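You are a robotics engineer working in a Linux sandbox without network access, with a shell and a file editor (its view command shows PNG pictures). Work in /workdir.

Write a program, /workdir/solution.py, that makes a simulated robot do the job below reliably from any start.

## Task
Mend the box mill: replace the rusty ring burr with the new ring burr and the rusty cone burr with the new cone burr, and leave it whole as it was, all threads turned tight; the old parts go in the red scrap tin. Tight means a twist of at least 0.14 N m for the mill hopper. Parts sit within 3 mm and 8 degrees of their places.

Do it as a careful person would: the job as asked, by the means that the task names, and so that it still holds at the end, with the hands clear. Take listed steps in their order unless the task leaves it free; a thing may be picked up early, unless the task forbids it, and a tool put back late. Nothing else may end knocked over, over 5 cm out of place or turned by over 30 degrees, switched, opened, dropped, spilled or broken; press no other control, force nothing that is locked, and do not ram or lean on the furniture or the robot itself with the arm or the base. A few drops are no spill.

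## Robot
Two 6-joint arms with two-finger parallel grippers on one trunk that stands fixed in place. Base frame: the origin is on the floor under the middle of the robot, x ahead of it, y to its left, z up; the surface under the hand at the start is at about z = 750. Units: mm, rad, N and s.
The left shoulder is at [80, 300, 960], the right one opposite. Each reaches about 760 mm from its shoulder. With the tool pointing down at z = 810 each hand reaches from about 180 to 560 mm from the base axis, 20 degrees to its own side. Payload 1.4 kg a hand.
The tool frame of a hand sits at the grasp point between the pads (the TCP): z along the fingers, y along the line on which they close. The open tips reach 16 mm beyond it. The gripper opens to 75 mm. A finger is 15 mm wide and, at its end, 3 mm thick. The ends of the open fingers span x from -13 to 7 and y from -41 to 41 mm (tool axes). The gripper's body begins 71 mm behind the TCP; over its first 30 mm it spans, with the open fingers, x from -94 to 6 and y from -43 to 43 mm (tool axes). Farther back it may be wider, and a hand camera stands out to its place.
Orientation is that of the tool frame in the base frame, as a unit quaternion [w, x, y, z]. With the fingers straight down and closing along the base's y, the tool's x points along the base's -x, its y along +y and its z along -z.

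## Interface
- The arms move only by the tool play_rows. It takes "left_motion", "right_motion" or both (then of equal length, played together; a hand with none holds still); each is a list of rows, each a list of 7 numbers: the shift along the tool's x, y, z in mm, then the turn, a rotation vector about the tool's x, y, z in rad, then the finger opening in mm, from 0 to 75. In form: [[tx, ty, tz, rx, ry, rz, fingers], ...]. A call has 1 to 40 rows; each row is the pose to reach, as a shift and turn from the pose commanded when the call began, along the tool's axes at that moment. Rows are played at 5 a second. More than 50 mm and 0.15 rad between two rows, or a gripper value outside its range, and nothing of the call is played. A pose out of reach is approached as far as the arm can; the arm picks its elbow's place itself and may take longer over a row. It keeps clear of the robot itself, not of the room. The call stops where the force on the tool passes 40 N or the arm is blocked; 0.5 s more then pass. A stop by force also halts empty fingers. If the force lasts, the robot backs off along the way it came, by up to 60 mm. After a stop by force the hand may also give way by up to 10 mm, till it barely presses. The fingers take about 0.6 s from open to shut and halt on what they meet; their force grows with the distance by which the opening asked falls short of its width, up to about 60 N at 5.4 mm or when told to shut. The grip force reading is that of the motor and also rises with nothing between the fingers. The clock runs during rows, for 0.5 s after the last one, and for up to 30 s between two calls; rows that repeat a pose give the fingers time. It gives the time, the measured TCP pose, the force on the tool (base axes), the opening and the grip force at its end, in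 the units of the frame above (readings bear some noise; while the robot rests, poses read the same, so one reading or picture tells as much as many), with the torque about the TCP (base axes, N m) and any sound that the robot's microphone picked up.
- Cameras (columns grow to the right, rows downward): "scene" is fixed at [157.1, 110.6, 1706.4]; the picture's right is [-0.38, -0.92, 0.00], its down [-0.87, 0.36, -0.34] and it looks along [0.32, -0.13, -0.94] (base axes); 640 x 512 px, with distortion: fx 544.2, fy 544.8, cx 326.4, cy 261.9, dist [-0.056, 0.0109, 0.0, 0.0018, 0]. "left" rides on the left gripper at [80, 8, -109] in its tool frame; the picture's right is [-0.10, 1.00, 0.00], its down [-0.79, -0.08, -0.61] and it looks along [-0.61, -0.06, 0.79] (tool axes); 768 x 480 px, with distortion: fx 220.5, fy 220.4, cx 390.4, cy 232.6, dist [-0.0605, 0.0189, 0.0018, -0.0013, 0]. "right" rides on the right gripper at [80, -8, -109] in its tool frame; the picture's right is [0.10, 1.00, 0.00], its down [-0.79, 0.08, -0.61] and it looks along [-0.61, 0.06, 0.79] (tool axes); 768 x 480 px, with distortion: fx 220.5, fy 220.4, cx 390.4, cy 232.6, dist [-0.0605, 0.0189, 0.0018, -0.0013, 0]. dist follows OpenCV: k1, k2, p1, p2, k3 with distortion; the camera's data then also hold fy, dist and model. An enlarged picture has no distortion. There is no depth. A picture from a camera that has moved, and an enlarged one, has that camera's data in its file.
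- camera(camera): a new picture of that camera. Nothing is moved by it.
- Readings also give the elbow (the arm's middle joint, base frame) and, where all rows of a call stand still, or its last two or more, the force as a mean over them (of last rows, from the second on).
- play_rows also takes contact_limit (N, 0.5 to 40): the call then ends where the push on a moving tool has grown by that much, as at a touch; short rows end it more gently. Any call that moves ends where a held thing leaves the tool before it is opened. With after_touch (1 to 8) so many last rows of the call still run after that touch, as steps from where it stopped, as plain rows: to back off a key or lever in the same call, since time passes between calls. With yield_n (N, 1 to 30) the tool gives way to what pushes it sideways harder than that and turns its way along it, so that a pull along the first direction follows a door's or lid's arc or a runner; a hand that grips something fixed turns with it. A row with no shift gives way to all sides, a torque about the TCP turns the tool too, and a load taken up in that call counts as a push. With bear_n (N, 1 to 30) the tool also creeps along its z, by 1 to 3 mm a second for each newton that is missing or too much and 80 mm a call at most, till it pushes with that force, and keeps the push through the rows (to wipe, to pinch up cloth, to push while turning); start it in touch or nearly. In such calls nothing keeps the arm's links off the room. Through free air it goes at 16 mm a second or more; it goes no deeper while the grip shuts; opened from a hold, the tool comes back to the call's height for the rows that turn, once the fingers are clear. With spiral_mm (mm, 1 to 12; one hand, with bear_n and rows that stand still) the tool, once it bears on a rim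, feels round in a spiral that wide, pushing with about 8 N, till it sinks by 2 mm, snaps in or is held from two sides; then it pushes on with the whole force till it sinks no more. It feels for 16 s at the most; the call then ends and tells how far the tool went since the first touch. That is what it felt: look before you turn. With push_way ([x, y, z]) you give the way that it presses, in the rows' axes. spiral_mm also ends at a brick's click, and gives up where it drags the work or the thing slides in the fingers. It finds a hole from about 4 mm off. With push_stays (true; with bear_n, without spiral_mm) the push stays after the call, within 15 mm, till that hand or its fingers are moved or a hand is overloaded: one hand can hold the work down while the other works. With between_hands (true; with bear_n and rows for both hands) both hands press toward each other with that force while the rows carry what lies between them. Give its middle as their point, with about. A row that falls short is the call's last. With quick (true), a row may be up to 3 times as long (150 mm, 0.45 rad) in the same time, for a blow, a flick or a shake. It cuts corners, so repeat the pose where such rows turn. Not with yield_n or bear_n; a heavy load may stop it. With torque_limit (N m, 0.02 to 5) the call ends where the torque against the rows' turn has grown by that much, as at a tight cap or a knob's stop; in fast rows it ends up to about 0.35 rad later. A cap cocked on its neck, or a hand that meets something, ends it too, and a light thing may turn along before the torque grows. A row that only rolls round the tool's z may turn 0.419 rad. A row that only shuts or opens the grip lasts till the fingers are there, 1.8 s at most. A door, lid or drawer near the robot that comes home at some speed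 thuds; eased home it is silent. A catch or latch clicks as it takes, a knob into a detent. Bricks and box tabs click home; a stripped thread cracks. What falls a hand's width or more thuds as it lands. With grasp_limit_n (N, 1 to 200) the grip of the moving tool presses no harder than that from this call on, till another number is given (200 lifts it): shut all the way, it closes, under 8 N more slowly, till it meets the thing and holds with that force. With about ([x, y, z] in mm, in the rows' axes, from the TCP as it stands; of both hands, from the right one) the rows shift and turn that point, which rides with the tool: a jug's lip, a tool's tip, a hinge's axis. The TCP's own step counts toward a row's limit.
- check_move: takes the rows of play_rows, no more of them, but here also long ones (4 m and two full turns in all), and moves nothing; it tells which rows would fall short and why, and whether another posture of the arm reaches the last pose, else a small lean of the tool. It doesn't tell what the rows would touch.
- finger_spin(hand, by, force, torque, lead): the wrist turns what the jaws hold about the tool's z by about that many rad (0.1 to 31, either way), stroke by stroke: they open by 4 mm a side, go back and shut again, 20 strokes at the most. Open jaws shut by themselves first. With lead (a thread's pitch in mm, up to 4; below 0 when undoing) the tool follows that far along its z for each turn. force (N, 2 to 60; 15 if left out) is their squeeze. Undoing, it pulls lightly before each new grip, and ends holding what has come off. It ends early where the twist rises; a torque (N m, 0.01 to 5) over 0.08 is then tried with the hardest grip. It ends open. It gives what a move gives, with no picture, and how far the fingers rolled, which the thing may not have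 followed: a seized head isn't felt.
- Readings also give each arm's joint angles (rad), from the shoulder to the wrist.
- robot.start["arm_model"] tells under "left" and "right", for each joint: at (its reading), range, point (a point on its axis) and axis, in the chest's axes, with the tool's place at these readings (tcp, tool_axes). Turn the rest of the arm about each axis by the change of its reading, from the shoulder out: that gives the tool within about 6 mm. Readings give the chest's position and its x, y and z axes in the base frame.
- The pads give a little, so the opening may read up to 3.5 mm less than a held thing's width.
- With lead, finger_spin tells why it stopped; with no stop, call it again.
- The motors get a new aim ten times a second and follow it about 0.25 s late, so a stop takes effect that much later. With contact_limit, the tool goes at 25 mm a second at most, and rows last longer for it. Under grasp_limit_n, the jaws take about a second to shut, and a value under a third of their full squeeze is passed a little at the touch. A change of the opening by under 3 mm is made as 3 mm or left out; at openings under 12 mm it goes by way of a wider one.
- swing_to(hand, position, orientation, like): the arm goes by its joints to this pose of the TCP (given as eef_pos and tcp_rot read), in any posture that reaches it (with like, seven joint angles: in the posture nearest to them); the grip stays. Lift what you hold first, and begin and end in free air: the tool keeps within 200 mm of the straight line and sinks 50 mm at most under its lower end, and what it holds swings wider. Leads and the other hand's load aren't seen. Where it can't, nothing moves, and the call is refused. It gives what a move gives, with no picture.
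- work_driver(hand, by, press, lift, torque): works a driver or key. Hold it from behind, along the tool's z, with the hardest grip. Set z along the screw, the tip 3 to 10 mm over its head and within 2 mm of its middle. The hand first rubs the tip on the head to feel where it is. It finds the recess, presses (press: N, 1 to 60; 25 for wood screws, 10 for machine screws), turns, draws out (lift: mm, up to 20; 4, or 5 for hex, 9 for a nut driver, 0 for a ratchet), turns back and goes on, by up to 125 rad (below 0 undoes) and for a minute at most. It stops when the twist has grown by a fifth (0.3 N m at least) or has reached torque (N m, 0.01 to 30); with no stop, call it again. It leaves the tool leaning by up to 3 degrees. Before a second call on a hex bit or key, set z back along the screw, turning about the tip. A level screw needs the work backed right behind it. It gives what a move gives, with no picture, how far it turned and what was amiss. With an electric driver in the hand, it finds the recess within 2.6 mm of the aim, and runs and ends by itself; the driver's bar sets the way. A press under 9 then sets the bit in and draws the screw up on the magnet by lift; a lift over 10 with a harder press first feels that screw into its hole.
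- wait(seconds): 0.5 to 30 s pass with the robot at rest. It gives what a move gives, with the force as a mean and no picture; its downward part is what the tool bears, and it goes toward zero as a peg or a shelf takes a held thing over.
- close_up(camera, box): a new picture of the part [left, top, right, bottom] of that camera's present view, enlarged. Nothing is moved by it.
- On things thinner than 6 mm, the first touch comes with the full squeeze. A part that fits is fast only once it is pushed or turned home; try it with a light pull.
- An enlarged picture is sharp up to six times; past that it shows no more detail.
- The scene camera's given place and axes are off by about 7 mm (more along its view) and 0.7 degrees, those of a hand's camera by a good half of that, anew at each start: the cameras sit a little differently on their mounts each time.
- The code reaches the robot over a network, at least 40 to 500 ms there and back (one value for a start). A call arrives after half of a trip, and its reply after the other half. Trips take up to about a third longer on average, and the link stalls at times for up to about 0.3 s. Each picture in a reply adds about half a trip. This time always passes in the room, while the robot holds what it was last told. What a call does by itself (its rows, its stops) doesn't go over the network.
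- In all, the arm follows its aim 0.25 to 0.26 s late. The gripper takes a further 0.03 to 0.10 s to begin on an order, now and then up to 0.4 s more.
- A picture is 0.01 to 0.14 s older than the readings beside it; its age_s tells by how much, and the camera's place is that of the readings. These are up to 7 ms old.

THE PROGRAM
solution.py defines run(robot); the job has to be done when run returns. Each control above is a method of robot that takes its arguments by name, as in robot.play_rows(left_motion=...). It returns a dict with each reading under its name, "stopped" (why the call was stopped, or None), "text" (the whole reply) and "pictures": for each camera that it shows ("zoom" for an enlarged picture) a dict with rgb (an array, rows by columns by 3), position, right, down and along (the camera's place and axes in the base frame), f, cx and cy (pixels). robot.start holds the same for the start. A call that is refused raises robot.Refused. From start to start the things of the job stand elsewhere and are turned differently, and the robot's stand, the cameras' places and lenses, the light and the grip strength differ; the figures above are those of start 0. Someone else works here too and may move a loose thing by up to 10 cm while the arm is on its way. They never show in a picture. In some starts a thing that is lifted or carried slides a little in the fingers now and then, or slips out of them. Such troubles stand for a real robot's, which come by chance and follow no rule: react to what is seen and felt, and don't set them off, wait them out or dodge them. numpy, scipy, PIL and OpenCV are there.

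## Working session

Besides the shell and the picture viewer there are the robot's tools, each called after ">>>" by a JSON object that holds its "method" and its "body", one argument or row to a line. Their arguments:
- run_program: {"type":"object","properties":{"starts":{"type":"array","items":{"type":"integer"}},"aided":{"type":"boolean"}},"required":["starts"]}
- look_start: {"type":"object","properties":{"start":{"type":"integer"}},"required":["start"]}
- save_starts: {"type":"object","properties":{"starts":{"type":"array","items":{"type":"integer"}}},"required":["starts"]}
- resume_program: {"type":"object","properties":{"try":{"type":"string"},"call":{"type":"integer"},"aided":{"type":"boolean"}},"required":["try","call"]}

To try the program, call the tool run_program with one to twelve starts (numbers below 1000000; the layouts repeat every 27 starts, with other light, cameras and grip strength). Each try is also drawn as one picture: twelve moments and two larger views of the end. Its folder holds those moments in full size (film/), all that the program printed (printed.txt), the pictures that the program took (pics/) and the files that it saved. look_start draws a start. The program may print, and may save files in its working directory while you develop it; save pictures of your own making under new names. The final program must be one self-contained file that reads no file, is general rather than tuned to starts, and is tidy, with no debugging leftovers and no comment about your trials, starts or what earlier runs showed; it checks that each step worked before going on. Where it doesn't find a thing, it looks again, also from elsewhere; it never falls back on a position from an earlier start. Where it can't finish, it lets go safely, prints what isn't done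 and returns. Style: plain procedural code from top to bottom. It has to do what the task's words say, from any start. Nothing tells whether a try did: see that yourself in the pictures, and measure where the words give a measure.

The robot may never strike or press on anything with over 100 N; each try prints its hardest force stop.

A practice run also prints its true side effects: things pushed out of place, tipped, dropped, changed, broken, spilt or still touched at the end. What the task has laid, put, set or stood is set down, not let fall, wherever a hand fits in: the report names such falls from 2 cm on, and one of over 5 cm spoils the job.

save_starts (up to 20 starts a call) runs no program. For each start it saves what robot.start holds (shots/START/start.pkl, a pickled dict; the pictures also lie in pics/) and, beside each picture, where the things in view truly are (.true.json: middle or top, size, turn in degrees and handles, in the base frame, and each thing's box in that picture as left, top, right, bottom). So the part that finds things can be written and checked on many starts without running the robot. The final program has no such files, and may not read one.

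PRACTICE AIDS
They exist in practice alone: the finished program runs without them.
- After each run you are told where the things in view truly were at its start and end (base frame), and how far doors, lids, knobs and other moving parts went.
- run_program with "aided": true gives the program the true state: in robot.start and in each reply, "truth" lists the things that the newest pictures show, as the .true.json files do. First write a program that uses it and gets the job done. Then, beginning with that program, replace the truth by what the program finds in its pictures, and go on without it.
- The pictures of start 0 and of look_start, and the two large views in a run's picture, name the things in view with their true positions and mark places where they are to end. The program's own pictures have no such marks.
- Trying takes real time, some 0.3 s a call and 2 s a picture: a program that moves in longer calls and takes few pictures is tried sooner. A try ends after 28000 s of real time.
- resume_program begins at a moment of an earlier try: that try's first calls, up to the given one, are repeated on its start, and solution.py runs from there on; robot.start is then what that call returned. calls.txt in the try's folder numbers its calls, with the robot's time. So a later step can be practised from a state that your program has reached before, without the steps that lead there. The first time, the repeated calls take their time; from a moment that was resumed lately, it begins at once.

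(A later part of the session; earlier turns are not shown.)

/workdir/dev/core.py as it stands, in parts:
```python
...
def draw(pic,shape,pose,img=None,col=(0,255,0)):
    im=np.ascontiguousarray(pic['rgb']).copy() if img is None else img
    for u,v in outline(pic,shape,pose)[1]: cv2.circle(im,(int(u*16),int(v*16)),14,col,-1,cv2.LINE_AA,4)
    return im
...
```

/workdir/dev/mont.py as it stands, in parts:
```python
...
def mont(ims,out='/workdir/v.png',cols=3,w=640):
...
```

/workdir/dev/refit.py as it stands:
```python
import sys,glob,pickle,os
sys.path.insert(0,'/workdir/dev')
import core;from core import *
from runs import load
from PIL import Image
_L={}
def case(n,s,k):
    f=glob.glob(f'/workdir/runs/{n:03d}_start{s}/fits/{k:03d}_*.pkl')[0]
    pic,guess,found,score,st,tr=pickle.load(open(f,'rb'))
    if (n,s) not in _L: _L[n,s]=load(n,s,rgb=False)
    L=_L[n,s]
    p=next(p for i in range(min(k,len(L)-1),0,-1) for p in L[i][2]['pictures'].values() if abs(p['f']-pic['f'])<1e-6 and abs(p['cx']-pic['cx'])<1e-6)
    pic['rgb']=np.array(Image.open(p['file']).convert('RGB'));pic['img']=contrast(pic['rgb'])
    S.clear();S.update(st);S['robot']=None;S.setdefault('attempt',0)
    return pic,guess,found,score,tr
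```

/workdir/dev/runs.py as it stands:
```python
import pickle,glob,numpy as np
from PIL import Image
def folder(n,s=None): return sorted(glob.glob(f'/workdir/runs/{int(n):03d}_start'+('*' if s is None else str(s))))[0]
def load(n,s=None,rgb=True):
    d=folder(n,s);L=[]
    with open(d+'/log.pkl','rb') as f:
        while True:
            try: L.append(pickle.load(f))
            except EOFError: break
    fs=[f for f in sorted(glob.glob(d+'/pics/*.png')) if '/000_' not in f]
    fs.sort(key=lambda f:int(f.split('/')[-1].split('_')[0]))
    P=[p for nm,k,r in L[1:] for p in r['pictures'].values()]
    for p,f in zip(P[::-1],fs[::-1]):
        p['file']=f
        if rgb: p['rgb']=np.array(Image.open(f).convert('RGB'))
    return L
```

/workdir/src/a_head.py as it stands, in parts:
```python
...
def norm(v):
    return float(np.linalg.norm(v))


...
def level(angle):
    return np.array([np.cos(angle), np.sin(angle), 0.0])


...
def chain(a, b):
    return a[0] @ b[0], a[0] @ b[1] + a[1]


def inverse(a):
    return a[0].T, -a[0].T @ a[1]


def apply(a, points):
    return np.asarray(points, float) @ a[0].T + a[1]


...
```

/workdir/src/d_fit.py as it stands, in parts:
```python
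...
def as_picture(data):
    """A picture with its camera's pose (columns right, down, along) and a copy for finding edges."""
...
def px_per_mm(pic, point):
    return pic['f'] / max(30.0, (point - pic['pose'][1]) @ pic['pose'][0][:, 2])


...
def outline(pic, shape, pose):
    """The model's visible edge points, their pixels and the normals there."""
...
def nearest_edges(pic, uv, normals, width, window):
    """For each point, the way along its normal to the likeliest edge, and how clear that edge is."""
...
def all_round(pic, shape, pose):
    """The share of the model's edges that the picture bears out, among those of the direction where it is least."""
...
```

```bash
cd /workdir; grep -vE 'close_up>|  spot' runs/030_start111/out.txt > /tmp/o111.txt; grep -n -B14 -A12 'fingers missed' /tmp/o111.txt | cut -c1-230; echo ......; grep -n -B8 -A4 'lies otherwise' /tmp/o111.txt | cut -c1-230;  echo ......; grep -n -B8 -A6 'new cone is not where' /tmp/o111.txt | cut -c1-230; echo ......; grep -n -B8 -A6 'no clear way' /tmp/o111.txt | cut -c1-230
```

```text
403-[508] travel right [426.37 -83.35 915.34] rise 0 margin 30 rows 16
404-[510] travel right [404.9  -63.99 915.34] rise 0 margin 30 rows 10
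405-[512]   candidates rusty cone [  0.77 302.68 -17.1  768.55   2.02] [  0.67 410.58 -57.79 771.69   0.86] [  0.34 418.95 -53.63 774.89  36.78] [  0.31 410.38 -48.   776.34  42.06]
406-[512] travel right [290.65 -27.48 846.95] rise 0 margin 30 rows 9
407-[514]   measure rusty cone 0.76 moved [-3.7 -2.6  2.  -0.9  1.5 -0. ] at [299.5 -19.4 753.5]
408-[515]   scrutiny rusty cone 0.51 mottled 0.07 [299.44 -19.4  770.53] 0.23
409-[515] travel right [396.3  -64.77 850.1 ] rise 0 margin 30 rows 6
410-[517]   measure rusty cone 0.73 moved [-1.6 -3.   1.9 -0.5 -0.7 -0. ] at [408.8 -60.6 756.6]
411-[518]   scrutiny rusty cone 0.49 mottled 0.21 [408.77 -60.66 773.61] 0.29
412-[518] ===== put the rusty ring burr in the tin 1411.8
413-[518] PLAN rusty ring left -> tin 2.32 slant 25 | from [565. 184. 861.] tilt 25 q [1.2  0.78 1.53 0.05] | to [455. -67. 781.] tilt 25 q [1.16 0.64 1.65 0.3 ] lean 0
414-[518] travel right [ 314.5  -439.03 1000.  ] rise 0 margin 30 rows 20
415-[519] travel left [565.18 183.94 901.19] rise 0 margin 30 rows 17
416-[521]   measure mill 0.69 moved [-0.4 -2.2 -0.1  0.1 -0.  -0. ] at [568.8 180.5 749.5]
417:Trouble: the fingers missed the rusty ring
418-[523] travel left [513.29 198.41 968.52] rise 0 margin 30 rows 5
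419-[525]   rough mill 0.8 moved [ 4.2  0.8  4.8 -0.3 -0.6  0. ] at [573.  181.3 754.8]
420-[525] travel left [522.83 223.88 994.8 ] rise 0 margin 30 rows 11
421-[527] travel left [514.99 171.66 998.  ] rise 0 margin 30 rows 16
422-[529] travel left [514.44 200.53 996.76] rise 0 margin 30 rows 10
423-[531]   candidates rusty ring [  0.9  570.15 181.76 842.98   0.73] [  0.4  570.07 181.65 845.54 175.68] [  0.26 518.75 200.17 766.82  91.25] [  0.26 594.9  188.37 856.83  45.82]
424-[531] travel left [548.78 189.15 919.71] rise 0 margin 30 rows 6
425-[533]   measure rusty ring 0.77 moved [-0.5  0.4  2.1  0.5  0.2  0. ] at [569.7 182.  835.1]
426-[534]   scrutiny rusty ring 0.08 mottled 0.17 [569.66 182.06 845.11] 0.2
427-[534] travel left [548.7  189.05 922.28] rise 0 margin 30 rows 4
428-[536]   measure rusty ring 0.34 moved [-0.9 -1.   1.8  0.2 -0.8 -0. ] at [569.8 180.3 857.3]
429-[537]   scrutiny rusty ring 0.26 mottled 0.19 [569.28 180.66 847.33] 176.26
......
490-[614]   held rusty ring 0.63 moved [-0.7  0.4  0.3  0.   0.2  0. ] at [452.7 -75.2 798.1]
491-[619]     down rusty ring middle [468.1 -49.9 763.6] lean 1 | true [448.0, -57.0, 764.0] y167.0 t0 F [2.9, -1.9, 3.3] w 39.6
492-[622]   measure rusty ring 0.64 moved [ 1.1 -1.4  0.6 -0.5 -0.  -0. ] at [468.5 -50.6 754.6]
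493-[622]     left rusty ring middle [468.5 -50.5 764.6] lean 1 | true [448.0, -57.0, 764.0] y167.0 t0 F [0.2, 1.6, -1.6] w 62.4
494-[622] ===== fit the new ring burr 1643.4
495-[622] PLAN new ring left -> mill 1.88 slant 25 | from [336.  83. 779.] tilt 24 q [2.25 0.15 1.53 0.  ] | to [565. 181. 861.] tilt 25 q [1.2  0.78 1.59 0.17] lean 0
496-[622] travel left [335.24  82.48 819.43] rise 25 margin 30 rows 10
497-[624]   measure new ring 0.78 moved [26.2  9.  -3.9 -1.5  0.1  0. ] at [365.   89.6 749. ]
498:Trouble: the new ring lies otherwise than it seemed
499-[625] PLAN new ring left -> mill 3.14 slant 30 | from [360.  90. 775.] tilt 30 q [2.23 0.12 1.85 0.67] | to [564. 181. 860.] tilt 30 q [1.37 0.61 1.61 0.19] lean 0
500-[625] travel left [360.    90.1  815.12] rise 0 margin 30 rows 10
501-[627]   measure new ring 0.57 moved [ 1.3  0.7 -0.   0.1 -0.1  0. ] at [366.2  90.3 748.9]
502-[630]     shut new ring middle [366.2  90.3 758.9] lean 0 | true [347.0, 84.0, 760.0] y-122.0 t0 F [-0.6, -0.5, 1.0] w 40.6
......
551-[700]   measure new cone 0.71 moved [-2.2 -1.7  2.3 -0.1 -0.  -0. ] at [406.2 -58.7 757.2]
552-[701]   scrutiny new cone 0.53 mottled 0.22 [406.34 -58.96 774.24] 0.89
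553-[701] PLAN new cone left -> mill 1.95 slant 25 | from [296. -11. 793.] tilt 24 q [ 2.04  0.3   1.4  -0.28] | to [563. 182. 875.] tilt 25 q [1.19 0.82 1.58 0.15] lean 0
554-[701] travel right [ 314.5  -439.03 1000.  ] rise 0 margin 30 rows 20
555-[702] travel left [295.95 -11.6  832.79] rise 0 margin 30 rows 23
556-[705]   measure new cone 0.77 moved [28.3 -2.1 -1.6 -1.4  0.1 -0. ] at [326.7 -18.8 751. ]
557-[705] travel left [324.34 -12.71 831.06] rise 0 margin 30 rows 4
558-[707]   measure new cone 0.14 moved [  2.2 -18.7   3.1  -2.   -1.5   0. ] at [328.9 -37.6 754.1]
559:Trouble: the new cone is not where it was
560-[708] travel left [ 314.5   439.03 1000.  ] rise 0 margin 30 rows 22
561-[709] travel right [431.38 -61.94 912.37] rise 0 margin 30 rows 17
562-[711]   rough tin 0.99 moved [-16.3 -27.6   1.1   0.7  -0.1   0.4] at [435.1 -64.9 751.1]
563-[711] travel right [291.41 -30.22 915.34] rise 0 margin 30 rows 8
564-[713] travel right [339.14 -53.81 915.34] rise 0 margin 30 rows 16
565-[715] travel right [310.29 -52.11 915.34] rise 0 margin 30 rows 10
......
624-[791]     over hopper in mill [  0.7   1.4 105.4] lean 0.3 | mill [549.0, 174.0, 826.0] y-145.0 | true [550.0, 174.0, 881.0] y-86.0 t0 F [10.6, -3.1, -0.6] w 57.2
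625-[792]     sunk hopper in mill [-0.3 -0.4 88.1] lean 0.3 | mill [549.0, 174.0, 826.0] y-145.0 | true [549.0, 174.0, 864.0] y-86.0 t0 F [-1.4, 0.3, 0.1] w 57.2
626-[795]   measure mill 0.7 moved [ 1.5 -2.9 -1.6 -0.7 -1.  -0.2] at [571.1 178.8 748.1]
627-[796]   measure hopper 0.82 moved [-0.9  0.5  0.6  0.7  0.6  0. ] at [568.9 180.6 837.7]
628-[796]     left hopper in mill [-2.6  1.2 89.6] lean 1.0 | mill [549.0, 174.0, 826.0] y-145.0 | true [549.0, 174.0, 864.0] y-86.0 t0 F [-8.5, 2.4, -3.2] w 75.0
629-[796] stroke 60 25
630-[796] travel left [566.33 177.62 913.13] rise 0 margin 30 rows 13
631-[798]   measure mill 0.85 moved [1.1 1.  3.2 1.1 0.7 0.3] at [572.2 179.8 751.3]
632:Trouble: the left arm finds no clear way
633-[799] stroke 60 30
634-[799] travel left [568.42 175.71 915.92] rise 0 margin 14 rows 5
635-[801]   measure mill 0.86 moved [-1.5  1.6 -1.  -0.1  0.1  0.1] at [570.7 181.4 750.2]
636-[801] travel left [567.04 177.44 914.88] rise 0 margin 30 rows 4
637-[803]   measure mill 0.83 moved [ 0.2  1.2  0.3  0.  -0.   0. ] at [570.9 182.5 750.5]
638-[809]     turned -2.08 None hopper in mill [-0.1 -0.3 88.6] lean 0.0 | mill [549.0, 174.0, 826.0] y-145.0 | true [549.0, 174.0, 863.0] y154.0 t0 F [-5.3, -0.8, -0.2] w 56.0
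```

```bash
cd /workdir; cat > /tmp/q1.py <<'E'
import sys;sys.path.insert(0,'/workdir/dev')
from refit import *
L=load(30,111,rgb=False)
for i in range(519,524):
    n,k,r=L[i];print(i,n,{a:(np.round(b[-1],2),len(b)) if 'motion' in a else b for a,b in k.items()},r.get('left_eef_pos'),r.get('left_contact_force'),r.get('left_grip_width'),r.get('stopped'),r.get('left_joint angles'))
    print([ (t['name'],t.get('centre')) for t in r.get('truth',[]) if 'ring' in t['name'] or 'box' in t['name']])
E
python3 /tmp/q1.py; cat dev/mont.py; ls runs/030_start111/fits | sed -n '/^52/p;/^53/p' | grep jpg
```

```text
519 play_rows {'right_motion': (array([ 181.19, -313.93, -216.65,    0.3 ,   -0.18,    0.9 ,   75.  ]), 20)} [301.5, 421.6, 996.2] [0.5, -1.0, 0.3] 22.0 None [-0.494, -0.086, 0.0, 1.833, 1.127, 1.545, 0.072]
[('box mill', [549.0, 174.0, 826.0]), ('new ring burr', [346.0, 84.0, 760.0]), ('rusty ring burr', [549.0, 174.0, 845.0])]
520 play_rows {'left_motion': (array([ -46.51, -328.36,  131.38,    0.24,   -0.05,    0.71,   62.  ]), 17)} [540.9, 179.7, 892.6] [1.6, 0.5, 0.0] 62.0 None [0.225, 0.775, 0.0, 1.098, 0.929, 1.527, 0.051]
[('box mill', [549.0, 174.0, 826.0]), ('new ring burr', [346.0, 84.0, 760.0]), ('rusty ring burr', [549.0, 174.0, 845.0]), ('box mill leaflet', [810.0, -50.0, 883.0])]
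521 close_up {'camera': 'left', 'box': [175, 21, 603, 289]} None None None None None
[('box mill', [549.0, 174.0, 826.0]), ('new ring burr', [346.0, 84.0, 760.0]), ('rusty ring burr', [549.0, 174.0, 845.0]), ('box mill leaflet', [810.0, -50.0, 883.0])]
522 play_rows {'left_motion': (array([ 8.74,  1.53, 35.64, -0.01, -0.02,  0.  , 62.  ]), 4)} [549.6, 179.7, 864.2] [-0.2, 0.7, 2.1] 62.0 None [0.227, 0.789, 0.0, 1.19, 0.782, 1.543, 0.051]
[('box mill', [549.0, 174.0, 826.0]), ('new ring burr', [346.0, 84.0, 760.0]), ('rusty ring burr', [549.0, 174.0, 845.0]), ('box mill leaflet', [810.0, -50.0, 883.0])]
523 play_rows {'left_motion': (array([-32.62,  -3.91, -80.78,  -0.  ,   0.  ,  -0.  ,  62.  ]), 9)} [549.3, 178.9, 944.9] [-9.5, 1.1, -3.4] 62.0 None [0.229, 0.805, 0.0, 0.841, 1.131, 1.541, 0.051]
[('box mill', [549.0, 174.0, 826.0]), ('new ring burr', [346.0, 84.0, 760.0]), ('rusty ring burr', [549.0, 174.0, 845.0]), ('box mill leaflet', [810.0, -50.0, 883.0])]
import sys,glob,numpy as np
from PIL import Image
def mont(ims,out='/workdir/v.png',cols=3,w=640):
    L=[]
    for im in ims:
        if isinstance(im,str): im=Image.open(im).convert('RGB')
        else: im=Image.fromarray(np.ascontiguousarray(im))
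        L.append(im.resize((w,int(round(im.height*w/im.width))),Image.LANCZOS))
    h=max(i.height for i in L);rows=(len(L)+cols-1)//cols
    M=Image.new('RGB',(w*min(cols,len(L)),h*rows))
    for i,im in enumerate(L): M.paste(im,(w*(i%cols),h*(i//cols)))
    M.save(out)
if __name__=='__main__':
    run=sorted(glob.glob(f'/workdir/runs/{int(sys.argv[1]):03d}_*'))[0]
    fs=[f for f in sorted(glob.glob(run+'/pics/*.png')) if '/000_' not in f]
    idx=eval(sys.argv[2]) if len(sys.argv)>2 else range(len(fs))
    print(len(fs))
    mont([fs[i] for i in idx],cols=int(sys.argv[3]) if len(sys.argv)>3 else 3,w=int(sys.argv[4]) if len(sys.argv)>4 else 640)
521_measure_mill.jpg
525_rough_mill.jpg
533_measure_rusty_ring.jpg
536_measure_rusty_ring.jpg
539_measure_rusty_ring.jpg
```

```bash
cd /workdir; cat dev/runs.py; cat > /tmp/q2.py <<'E'
import sys,glob;sys.path.insert(0,'/workdir/dev')
from refit import *
out=[]
for n in (28,29,30):
  for d in sorted(glob.glob(f'/workdir/runs/{n:03d}_start*')):
    s=int(d.split('start')[1]);L=load(n,s,rgb=False);prev=L[0][2]
    for i,(nm,k,r) in enumerate(L):
        if nm=='play_rows' and i and L[i-1][0]=='close_up':
            h='left' if 'left_motion' in k else 'right';rows=np.array(k[h+'_motion'])
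            if 3<=len(rows)<=6 and 30<norm(rows[-1,:3])<50 and rows[-1,2]>15 and rows[-1,6]>20:
                q=prev[h+'_tcp_rot'];P=(Rotation.from_quat([*q[1:],q[0]]).as_matrix(),np.array(prev[h+'_eef_pos']))
                e=np.array(r[h+'_eef_pos'])-apply(P,rows[-1,:3]);out.append((norm(e),e[2],r[h+'_contact_force'][2],n,s,i))
        if 'left_eef_pos' in r: prev=r
out=np.array(sorted(out));print(len(out));print(np.percentile(out[:,0],[50,90,97,99]));print(out[-14:])
E
python3 /tmp/q2.py; python3 - <<'E'
import sys;sys.path.insert(0,'/workdir/dev')
from mont import mont
d='/workdir/runs/030_start111/fits/'
mont([d+'533_measure_rusty_ring.jpg',d+'536_measure_rusty_ring.jpg'],cols=2)
E
```

```text
import pickle,glob,numpy as np
from PIL import Image
def folder(n,s=None): return sorted(glob.glob(f'/workdir/runs/{int(n):03d}_start'+('*' if s is None else str(s))))[0]
def load(n,s=None,rgb=True):
    d=folder(n,s);L=[]
    with open(d+'/log.pkl','rb') as f:
        while True:
            try: L.append(pickle.load(f))
            except EOFError: break
    fs=[f for f in sorted(glob.glob(d+'/pics/*.png')) if '/000_' not in f]
    fs.sort(key=lambda f:int(f.split('/')[-1].split('_')[0]))
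    P=[p for nm,k,r in L[1:] for p in r['pictures'].values()]
    for p,f in zip(P[::-1],fs[::-1]):
        p['file']=f
        if rgb: p['rgb']=np.array(Image.open(f).convert('RGB'))
    return L
449
[1.86 4.4  5.12 6.45]
[[  5.15   5.05   1.7   28.    65.   104.  ]
 [  5.18   3.99   0.4   28.    70.   287.  ]
 [  5.19   3.9    3.    30.   117.   287.  ]
 [  5.51   5.43   1.8   28.    73.   180.  ]
 [  5.68   5.65   0.5   28.    68.   178.  ]
 [  5.78  -5.55  -0.8   29.    89.   306.  ]
 [  5.8    3.61   0.    30.   111.   116.  ]
 [  5.96   4.8    0.7   30.   111.   562.  ]
 [  6.26   5.88   0.7   30.   126.   296.  ]
 [  6.63   6.48   0.    30.   128.   216.  ]
 [  7.83   6.02   3.4   28.    74.   234.  ]
 [  8.01   7.66   1.6   29.    89.   186.  ]
 [  8.09   7.85   1.    28.    74.   182.  ]
 [  9.75   8.14   2.1   30.   111.   522.  ]]
```

View /workdir/v.png

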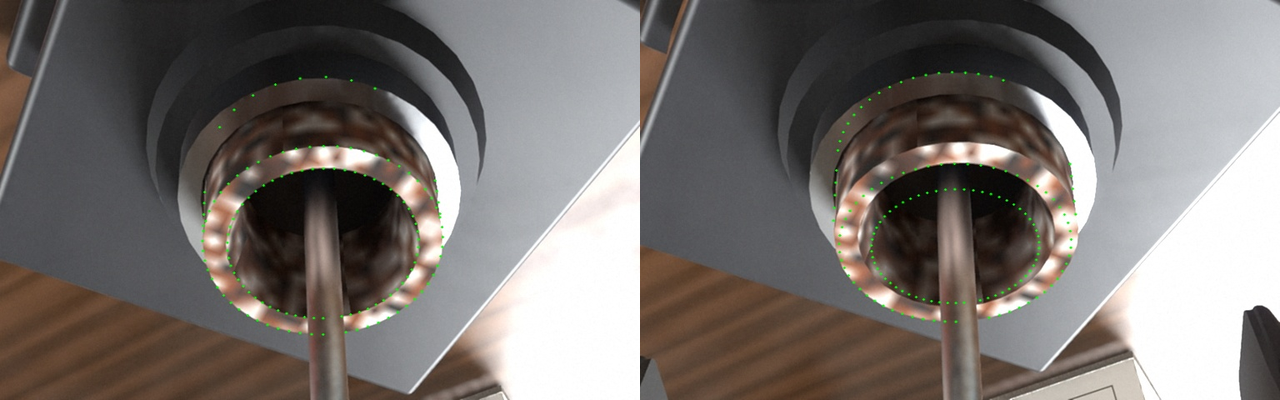

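```bash
cd /workdir; cat > /tmp/q3.py <<'E'
import sys,glob;sys.path.insert(0,'/workdir/dev')
from refit import *
from mont import mont
pic,guess,found,score,tr=case(30,111,533)
L=load(30,111,rgb=False);p=L[534][2]['pictures']['zoom'];p=dict(p,rgb=np.array(Image.open(p['file']).convert('RGB')))
p2=dict(as_picture(p),pose=pic['pose'],blockers=pic['blockers'])
print(all_round(pic,ring_edges,found),all_round(p2,ring_edges,found))
for q in(pic,p2):
    points, uv, normals = outline(q, ring_edges, found);scale = px_per_mm(q, found[1]);spread = max(1.3, 0.2 * scale)
    way, weight = nearest_edges(q, uv, normals, spread, 2.5 * scale)
    crowd = np.exp(-((uv[:, None] - uv) ** 2).sum(2) / (2 * scale) ** 2).sum(1)
    lengths = np.array([normals @ level(k * np.pi / 8)[:2] for k in range(8)]) ** 8 / crowd
    print(scale,spread,(lengths @ (weight / (1 + (1.25 * way / spread) ** 4)) / (lengths.sum(1) + 1e-6)));print(np.round(way,1))
s,f2=fit([p2],ring_edges,found,(1,1),(0.8,0.5,0.3,0.3));print(s,gap(found,f2),all_round(p2,ring_edges,f2))
mont([draw(p2,ring_edges,found),draw(p2,ring_edges,f2)],cols=2,w=768)
E
python3 /tmp/q3.py
```

```text
0.6470842893679277 0.08096954348116686
6.519219208279784 1.303843841655957 [0.67 0.65 0.69 0.75 0.76 0.78 0.8  0.74]
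[-0.3 -0.2 -0.2  0.3 -0.9 -0.7 -1.  -0.1  0.2 -0.8 -0.6 -0.1 -0.4 -0.8 -0.2 -0.2  0.  -0.3 -0.1 -0.2 -0.1 -0.3  0.  -0.6 -0.5 -0.5 -0.1 -0.1 -0.1 -0.5  2.3 -0.3 -0.   0.  -0.8 -0.1 -0.4  0.  -0.3 -0.4 -0.4 -0.1 -0.1
 -0.1 -0.4 -0.3 -0.2 -0.3 -0.   0.1 -0.7 -0.2 -0.1  0.1 -0.  -1.9 -0.3 -0.3 -0.3  0.7  0.8  1.   0.7  0.4  0.7  1.1  1.1  0.5  0.9  0.6  0.7  0.2  0.3  0.3  0.2  0.2  0.1  0.2 -0.   0.2 -0.1  0.2  0.1  0.4  0.2  0.5
  0.3  0.4  0.5  1.6  2.   0.6  1.1  1.1  0.8  0.4  1.   0.7 -0.   0.3  0.5  0.3  0.6  0.4  0.5  0.1  0.1  2.9  1.4  0.2  0.4  0.2  0.4  0.4  0.6  0.7  0.9  0.9  1.3 -1.  -1.7 -1.   0.5  3.   1.   1.2  0.5  0.7  1.9
 -0.8 -0.8 -1.   1.   1.1]
6.533896434973373 1.3067792869946748 [0.08 0.1  0.12 0.11 0.11 0.12 0.11 0.09]
[ -2.8   0.5 -10.2   7.2   3.1   0.9   2.    2.6   0.3   0.9   0.8   1.4  -3.1  -3.3  -4.1  -0.3  -0.2  -0.7   1.5   0.    0.4  -1.6  -1.3  -2.1   2.3  -1.5   0.   -0.7  -2.   -3.    0.5   3.9  -2.   -1.9   0.6   4.1
  -3.7   3.4  -3.6   0.2  -3.5   1.8   4.6   1.6  -0.    1.4   0.6  -0.4   0.8   1.5   2.4  -1.3   1.3  -0.7  -1.4  -2.7   0.8  -1.8   2.4   0.5  -2.3   1.2  -1.7  -5.    1.5   2.6   8.3   2.1   2.3  -4.8  -2.3  -0.
   1.2   4.8  -7.4  -0.1  -1.6  -1.   -1.4   4.5  -1.3  -4.2   2.4  -0.9  -1.   -1.2   2.6  -0.8  -2.1   2.4  -2.7   0.7  -5.7  10.2   2.    2.   -4.6   0.1  -3.3   1.8   1.2  -2.1  -0.7   2.1   1.2  -2.5   2.6   0.7
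   1.7  -2.2   0.6   5.5  -2.4   2.4  -4.4   1.6   5.1   1.   -0.7   1.5   2.2  -0.3  -1.3   1.1  -1.9   0.4  -1.8   2.2  -3.1   2.    7.4   0.7   1.4  -1.6]
0.2719327590248575 [ 0.21  0.28 -0.47 -0.01 -0.01 -0.  ] 0.13732668641186316
```

View /workdir/v.png

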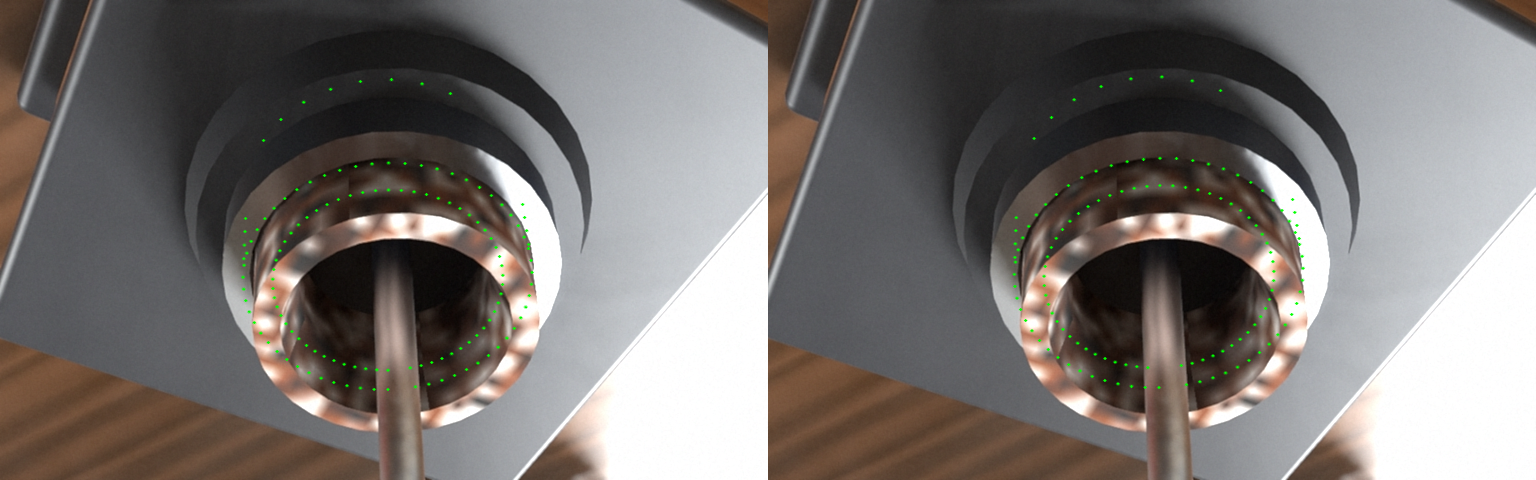

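```bash
cd /workdir; cat > /tmp/q4.py <<'E'
import sys,glob;sys.path.insert(0,'/workdir/dev')
from refit import *
L=load(30,111,rgb=False)
for i in range(531,541):
    n,k,r=L[i];print(i,n,k.get('box'),r.get('time_s'),r.get('left_eef_pos'),r.get('left_joint angles'),[ (t.get('centre')) for t in r.get('truth',[]) if t['name']=='box mill'])
    for c,p in r['pictures'].items():
        if c in('zoom','left'): print('    ',c,p['position'],np.round(p['along'],4),round(p['f'],1),round(p['cx'],1),round(p['cy'],1),p.get('age_s'))
print(L[532][2]['text'])
E
python3 /tmp/q4.py
```

```text
531 close_up [162, 15, 618, 299] None None None [[549.0, 174.0, 826.0]]
     zoom [ 391.   240.9 1065.7] [ 0.77 -0.33 -0.54] 353.4 382.8 368.2 0.109
532 play_rows None 1462.1 [531.6, 187.0, 926.9] [0.223, 0.892, 0.0, 0.74, 1.283, 1.517, -0.079] [[549.0, 174.0, 826.0]]
533 close_up [321, 129, 449, 209] None None None [[549.0, 174.0, 826.0]]
     zoom [ 435.7  228.7 1012.2] [ 0.7  -0.32 -0.63] 1288.1 415.3 618.1 0.108
534 close_up [321, 131, 449, 211] None None None [[549.0, 174.0, 826.0]]
     zoom [ 435.2  229.2 1011.4] [ 0.7  -0.32 -0.64] 1291.0 415.6 606.8 0.127
535 play_rows None 1464.2 [524.8, 186.6, 914.3] [0.227, 0.899, 0.0, 0.777, 1.278, 1.511, -0.08] [[549.0, 174.0, 826.0]]
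536 close_up [327, 150, 455, 230] None None None [[549.0, 174.0, 826.0]]
     zoom [ 433.8  228.8 1005.2] [ 0.68 -0.32 -0.66] 1301.0 379.7 495.3 0.124
537 close_up [326, 151, 454, 231] None None None [[549.0, 174.0, 826.0]]
     zoom [ 433.8  228.8 1005.2] [ 0.68 -0.32 -0.66] 1301.0 385.5 489.5 0.119
538 play_rows None 1467.0 [464.4, 206.4, 833.0] [0.213, 0.49, 0.0, 1.82, 0.449, 1.513, -0.079] [[549.0, 174.0, 826.0]]
539 close_up [325, 140, 453, 220] None None None [[549.0, 174.0, 826.0]]
     zoom [357.4 250.4 903.3] [ 0.8  -0.33 -0.5 ] 1295.2 391.6 554.1 0.12
540 close_up [322, 152, 450, 232] None None None [[549.0, 174.0, 826.0]]
     zoom [357.4 250.4 903.4] [ 0.8  -0.33 -0.5 ] 1302.4 409.7 483.7 0.116
time_s: 1462.1
left_eef_pos: [531.6, 187.0, 926.9]
left_tcp_rot: [0.111, 0.152, 0.981, -0.035]
left_contact_force: [2.9, -0.7, 1.9]
left_torque: [0.0, 0.0, 0.07]
left_grip_width: 75.0
left_grasp_force: 0.1
left_joint angles: [0.223, 0.892, 0.0, 0.74, 1.283, 1.517, -0.079]
left_elbow: [279.8, 250.0, 1126.0]
right_eef_pos: [326.4, -437.3, 1005.3]
right_tcp_rot: [0.193, 0.26, 0.945, -0.034]
right_contact_force: [0.8, 0.5, 0.7]
right_torque: [-0.03, -0.01, -0.02]
right_grip_width: 75.0
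right_grasp_force: 0.2
right_joint angles: [-0.494, -0.089, 0.0, 1.817, 1.019, 1.553, 0.047]
right_elbow: [57.1, -298.2, 1223.0]
left joints allow a turn about the tool's z of: [1.92, -2.094]
chest position: [-0.1, 0.0, 960.1]
chest axes: [[1.0, 0.0, 0.0], [0.0, 1.0, 0.0], [0.0, 0.0, 1.0]]
```

```bash
cd /workdir; cat > /tmp/q5.py <<'E'
import sys,glob;sys.path.insert(0,'/workdir/dev')
from refit import *
out=[]
def P(r,h):
    q=r[h+'_tcp_rot'];return (Rotation.from_quat([*q[1:],q[0]]).as_matrix(),np.array(r[h+'_eef_pos']))
for n in (28,29,30):
  for d in sorted(glob.glob(f'/workdir/runs/{n:03d}_start*')):
    s=int(d.split('start')[1]);L=load(n,s,rgb=False);prev=L[0][2]
    M={h:apply(inverse(P(prev,h)),prev['pictures'][h]['position']) for h in SIDE}
    for i,(nm,k,r) in enumerate(L):
        if nm=='close_up' and L[i-1][0]=='play_rows':
            h=k['camera'];e=np.array(r['pictures']['zoom']['position'])-apply(P(prev,h),M[h])
            kk=L[i-1][1];rows=np.array(kk.get(h+'_motion',[[0]*7]))
            out.append((norm(e),n,s,i,len(rows),prev[h+'_joint angles'][3],prev[h+'_joint angles'][4]))
        if 'left_eef_pos' in r: prev=r
out=np.array(sorted(out));print(len(out));print(np.percentile(out[:,0],[50,90,97,99,99.7]));print(out[-30:]);print([(t,(out[:,0]>t).mean().round(4)) for t in (.5,.7,1,1.5,2,3)])
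E
python3 /tmp/q5.py
```

```text
3957
[0.63 1.53 2.14 2.65 3.11]
[[  2.84  29.    85.    20.    12.     1.4    1.14]
 [  2.87  29.    89.    69.     4.     2.56  -0.52]
 [  2.89  30.   120.   352.     4.     0.94   0.63]
 [  2.9   28.    68.   353.     5.     0.88   0.63]
 [  2.91  28.    70.    93.     7.     1.15   1.  ]
 [  2.91  28.    61.   152.     4.     1.35   1.23]
 [  2.93  29.    85.    35.     2.     2.33   1.06]
 [  2.94  28.    74.   113.     4.     1.95   0.68]
 [  2.94  29.    89.   303.    16.     0.79   1.4 ]
 [  2.94  29.    89.   325.     3.     0.97   1.23]
 [  2.97  30.   112.   348.     6.     1.36   1.14]
 [  3.    28.    68.    38.    12.     1.42   1.03]
 [  3.02  29.    85.    61.     4.     2.24   1.1 ]
 [  3.03  28.    65.    43.    17.     1.65   0.77]
 [  3.06  29.    89.   344.     2.     0.97   1.22]
 [  3.08  29.    89.   315.     3.     0.94   1.26]
 [  3.1   29.    89.   350.    13.     0.98   1.22]
 [  3.11  28.    68.   349.    22.     0.77   1.26]
 [  3.11  29.    89.   352.    13.     0.98   1.22]
 [  3.15  30.   120.   495.     4.     0.81   0.71]
 [  3.19  30.   120.   471.     4.     0.62   0.91]
 [  3.24  28.    65.    48.     1.     1.62   0.79]
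 [  3.24  28.    68.   441.     1.     1.47   1.25]
 [  3.27  30.   128.    99.     4.     1.93   0.7 ]
 [  3.31  30.   128.    94.    21.     1.93   0.71]
 [  3.36  30.   111.   779.    13.     0.79   1.18]
 [  3.41  28.    68.   446.     7.     1.33   1.21]
 [  3.45  29.    89.   334.     3.     0.98   1.21]
 [  3.73  28.    68.   443.     7.     2.03   0.87]
 [  4.09  28.    57.   114.     5.     1.12   1.15]]
[(0.5, np.float64(0.6705)), (0.7, np.float64(0.4286)), (1, np.float64(0.237)), (1.5, np.float64(0.1066)), (2, np.float64(0.0402)), (3, np.float64(0.0048))]
```

```bash
cd /workdir; cat > /tmp/q6.py <<'E'
import sys,glob;sys.path.insert(0,'/workdir/dev')
from refit import *
out=[];still=[]
def P(r,h):
    q=r[h+'_tcp_rot'];return (Rotation.from_quat([*q[1:],q[0]]).as_matrix(),np.array(r[h+'_eef_pos']))
def C(p): return Rotation.from_matrix(np.array([p['right'],p['down'],p['along']]).T).as_matrix(),np.array(p['position'])
for n in (28,29,30):
  for d in sorted(glob.glob(f'/workdir/runs/{n:03d}_start*')):
    s=int(d.split('start')[1]);L=load(n,s,rgb=False);prev=L[0][2]
    M={h:chain(inverse(P(prev,h)),C(prev['pictures'][h])) for h in SIDE}
    for i,(nm,k,r) in enumerate(L[:-1]):
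        if nm=='close_up' and L[i-1][0]=='play_rows':
            h=k['camera'];T=chain(C(r['pictures']['zoom']),inverse(M[h]));e=gap(P(prev,h),T)
            kk=L[i-1][1];rows=np.array(kk.get(h+'_motion',[[0]*7]))
            last=rows[-1,:3]-(rows[-2,:3] if len(rows)>1 else 0)
            if L[i+1][0]=='close_up' and L[i+1][1]['camera']==h:
                T2=chain(C(L[i+1][2]['pictures']['zoom']),inverse(M[h]));e2=gap(T,T2)
                out.append((norm(e[:3]),norm(e[3:])/DEG,norm(e2[:3]),norm(e2[3:])/DEG,e[2],norm(last),n,s,i))
            if not rows[:,:6].any(): still.append((norm(e[:3]),norm(e[3:])/DEG))
        if 'left_eef_pos' in r: prev=r
out=np.array(out);print(len(out));print(np.percentile(out[:,:6],[10,50,90,97,99],axis=0));print(len(still),np.percentile(still,[50,90],axis=0) if still else '')
print(out[np.argsort(-out[:,2])[:20]])
for a,b in((0,3),(3,8),(8,13),(13,22),(22,60)):
    m=(out[:,5]>=a)&(out[:,5]<b);print(a,b,m.sum(),np.percentile(out[m,0],[50,90]) if m.any() else '',np.percentile(out[m,2],[50,90]) if m.any() else '')
E
python3 /tmp/q6.py
```

```text
988
[[ 0.27  0.06  0.    0.   -0.48  0.  ]
 [ 0.55  0.12  0.09  0.01 -0.03 10.  ]
 [ 1.24  0.2   0.46  0.05  0.37 26.02]
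 [ 1.68  0.25  1.01  0.12  0.6  28.74]
 [ 2.65  0.33  1.46  0.23  0.91 29.79]]
0 
[[   1.65    0.12    6.84    0.76    1.63    1.79   30.    120.    456.  ]
 [   2.06    0.27    6.39    0.88   -1.09   24.79   30.    111.    599.  ]
 [   1.88    0.13    4.27    0.57    0.37    5.15   30.    120.    394.  ]
 [   1.59    0.33    4.25    0.89    1.57   10.12   30.    120.    438.  ]
 [   0.92    0.1     2.74    0.46   -0.52    0.     30.    111.    542.  ]
 [   3.03    0.24    2.38    0.31   -1.11   27.02   30.    120.    367.  ]
 [   0.51    0.11    1.96    0.21   -0.37   24.43   29.     89.    194.  ]
 [   3.92    0.54    1.7     0.29   -2.97   28.31   30.    111.    533.  ]
 [   0.51    0.12    1.61    0.45    0.09   23.01   30.    111.    580.  ]
 [   1.74    0.25    1.52    0.11   -0.23   24.1    30.    120.    349.  ]
 [   1.26    0.19    1.45    0.17   -0.46   28.33   29.    105.    109.  ]
 [   1.1     0.25    1.38    0.06   -0.86   20.22   30.    114.    354.  ]
 [   0.37    0.19    1.33    0.18    0.29    9.04   29.    107.    207.  ]
 [   0.53    0.1     1.33    0.23   -0.19    5.51   29.    107.    341.  ]
 [   1.14    0.14    1.33    0.12   -0.28   17.21   29.     85.     13.  ]
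 [   1.69    0.21    1.31    0.2    -0.49    4.22   30.    119.    439.  ]
 [   1.39    0.19    1.16    0.06   -1.31   10.78   30.    111.   1162.  ]
 [   0.3     0.2     1.15    0.09   -0.03   26.31   30.    111.    172.  ]
 [   0.6     0.14    1.14    0.05   -0.07   23.39   30.    111.    913.  ]
 [   1.42    0.2     1.13    0.1     0.56   10.01   30.    122.    454.  ]]
0 3 319 [0.49 1.12] [0.01 0.3 ]
3 8 89 [0.61 1.27] [0.09 0.46]
8 13 178 [0.52 1.01] [0.1  0.44]
13 22 105 [0.55 1.25] [0.1 0.5]
22 60 297 [0.62 1.36] [0.1  0.59]
```

```bash
cd /workdir; grep -E 'scrutiny crank' /tmp/o111.txt | head -20; ls runs/030_start111/fits | grep -E '^1[2-6].*jpg'; python3 - <<'E'
import sys,glob;sys.path.insert(0,'/workdir/dev')
from mont import mont
d='/workdir/runs/030_start111/fits/'
f=sorted(glob.glob(d+'1[3-4]*crank.jpg'))[:3]+sorted(glob.glob('/workdir/runs/030_start120/fits/18*crank.jpg'))[:3]
mont(f,cols=3)
E
```

```text
[139]   scrutiny crank 0.18 mottled 0.05 [393.6   80.91 761.02] 7.54
[142]   scrutiny crank 0.13 mottled 0.07 [427.31  47.43 763.02] 97.86
[145]   scrutiny crank 0.1 mottled 0.06 [434.    47.87 760.29] 89.54
[154]   scrutiny crank 0.12 mottled 0.06 [497.09   0.45 748.97] 84.4
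[157]   scrutiny crank 0.04 mottled 0.07 [424.89  49.63 766.22] 95.84
[160]   scrutiny crank 0.13 mottled 0.05 [364.24  46.23 758.45] 6.02
[163]   scrutiny crank 0.17 mottled 0.05 [398.75  81.31 762.92] 7.53
[173]   scrutiny crank 0.22 mottled 0.07 [368.06  66.18 758.8 ] 6.5
[176]   scrutiny crank 0.08 mottled 0.07 [404.34  68.9  765.9 ] 88.82
[179]   scrutiny crank 0.15 mottled 0.07 [367.81  78.39 759.7 ] 85.0
[182]   scrutiny crank 0.14 mottled 0.06 [377.2   95.54 765.74] 85.24
[191]   scrutiny crank 0.11 mottled 0.06 [427.69  43.55 761.98] 4.19
[194]   scrutiny crank 0.16 mottled 0.05 [393.31  81.7  760.91] 8.22
[218]   scrutiny crank 0.15 mottled 0.06 [423.34  50.94 763.16] 94.26
[221]   scrutiny crank 0.17 mottled 0.06 [364.61  54.29 757.78] 6.45
[224]   scrutiny crank 0.04 mottled 0.05 [500.89  -7.31 760.09] 96.88
[227]   scrutiny crank 0.15 mottled 0.04 [392.27  80.89 760.61] 6.98
[236]   scrutiny crank 0.12 mottled 0.06 [423.75  47.75 758.47] 88.84
[239]   scrutiny crank 0.17 mottled 0.04 [392.77  81.03 760.81] 4.61
[249]   scrutiny crank 0.09 mottled 0.06 [437.94  46.67 757.88] 81.33
1206_measure_crank.jpg
1209_measure_crank.jpg
1212_measure_crank.jpg
1215_measure_crank.jpg
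1226_measure_crank.jpg
1228_measure_crank.jpg
1231_measure_crank.jpg
1234_measure_crank.jpg
123_held_crank.jpg
1250_measure_crank.jpg
1253_measure_crank.jpg
1256_measure_crank.jpg
1262_rough_tin.jpg
1272_measure_crank.jpg
1275_measure_crank.jpg
1278_measure_crank.jpg
1281_measure_crank.jpg
1290_measure_crank.jpg
1293_measure_crank.jpg
1296_measure_crank.jpg
1299_measure_crank.jpg
1308_measure_crank.jpg
130_rough_mill.jpg
1311_measure_crank.jpg
1314_measure_crank.jpg
1317_measure_crank.jpg
1328_measure_crank.jpg
1339_measure_crank.jpg
1342_measure_crank.jpg
1345_measure_crank.jpg
1348_measure_crank.jpg
1357_measure_crank.jpg
1360_measure_crank.jpg
1363_measure_crank.jpg
1366_measure_crank.jpg
138_measure_crank.jpg
141_measure_crank.jpg
144_measure_crank.jpg
153_measure_crank.jpg
156_measure_crank.jpg
159_measure_crank.jpg
162_measure_crank.jpg
```

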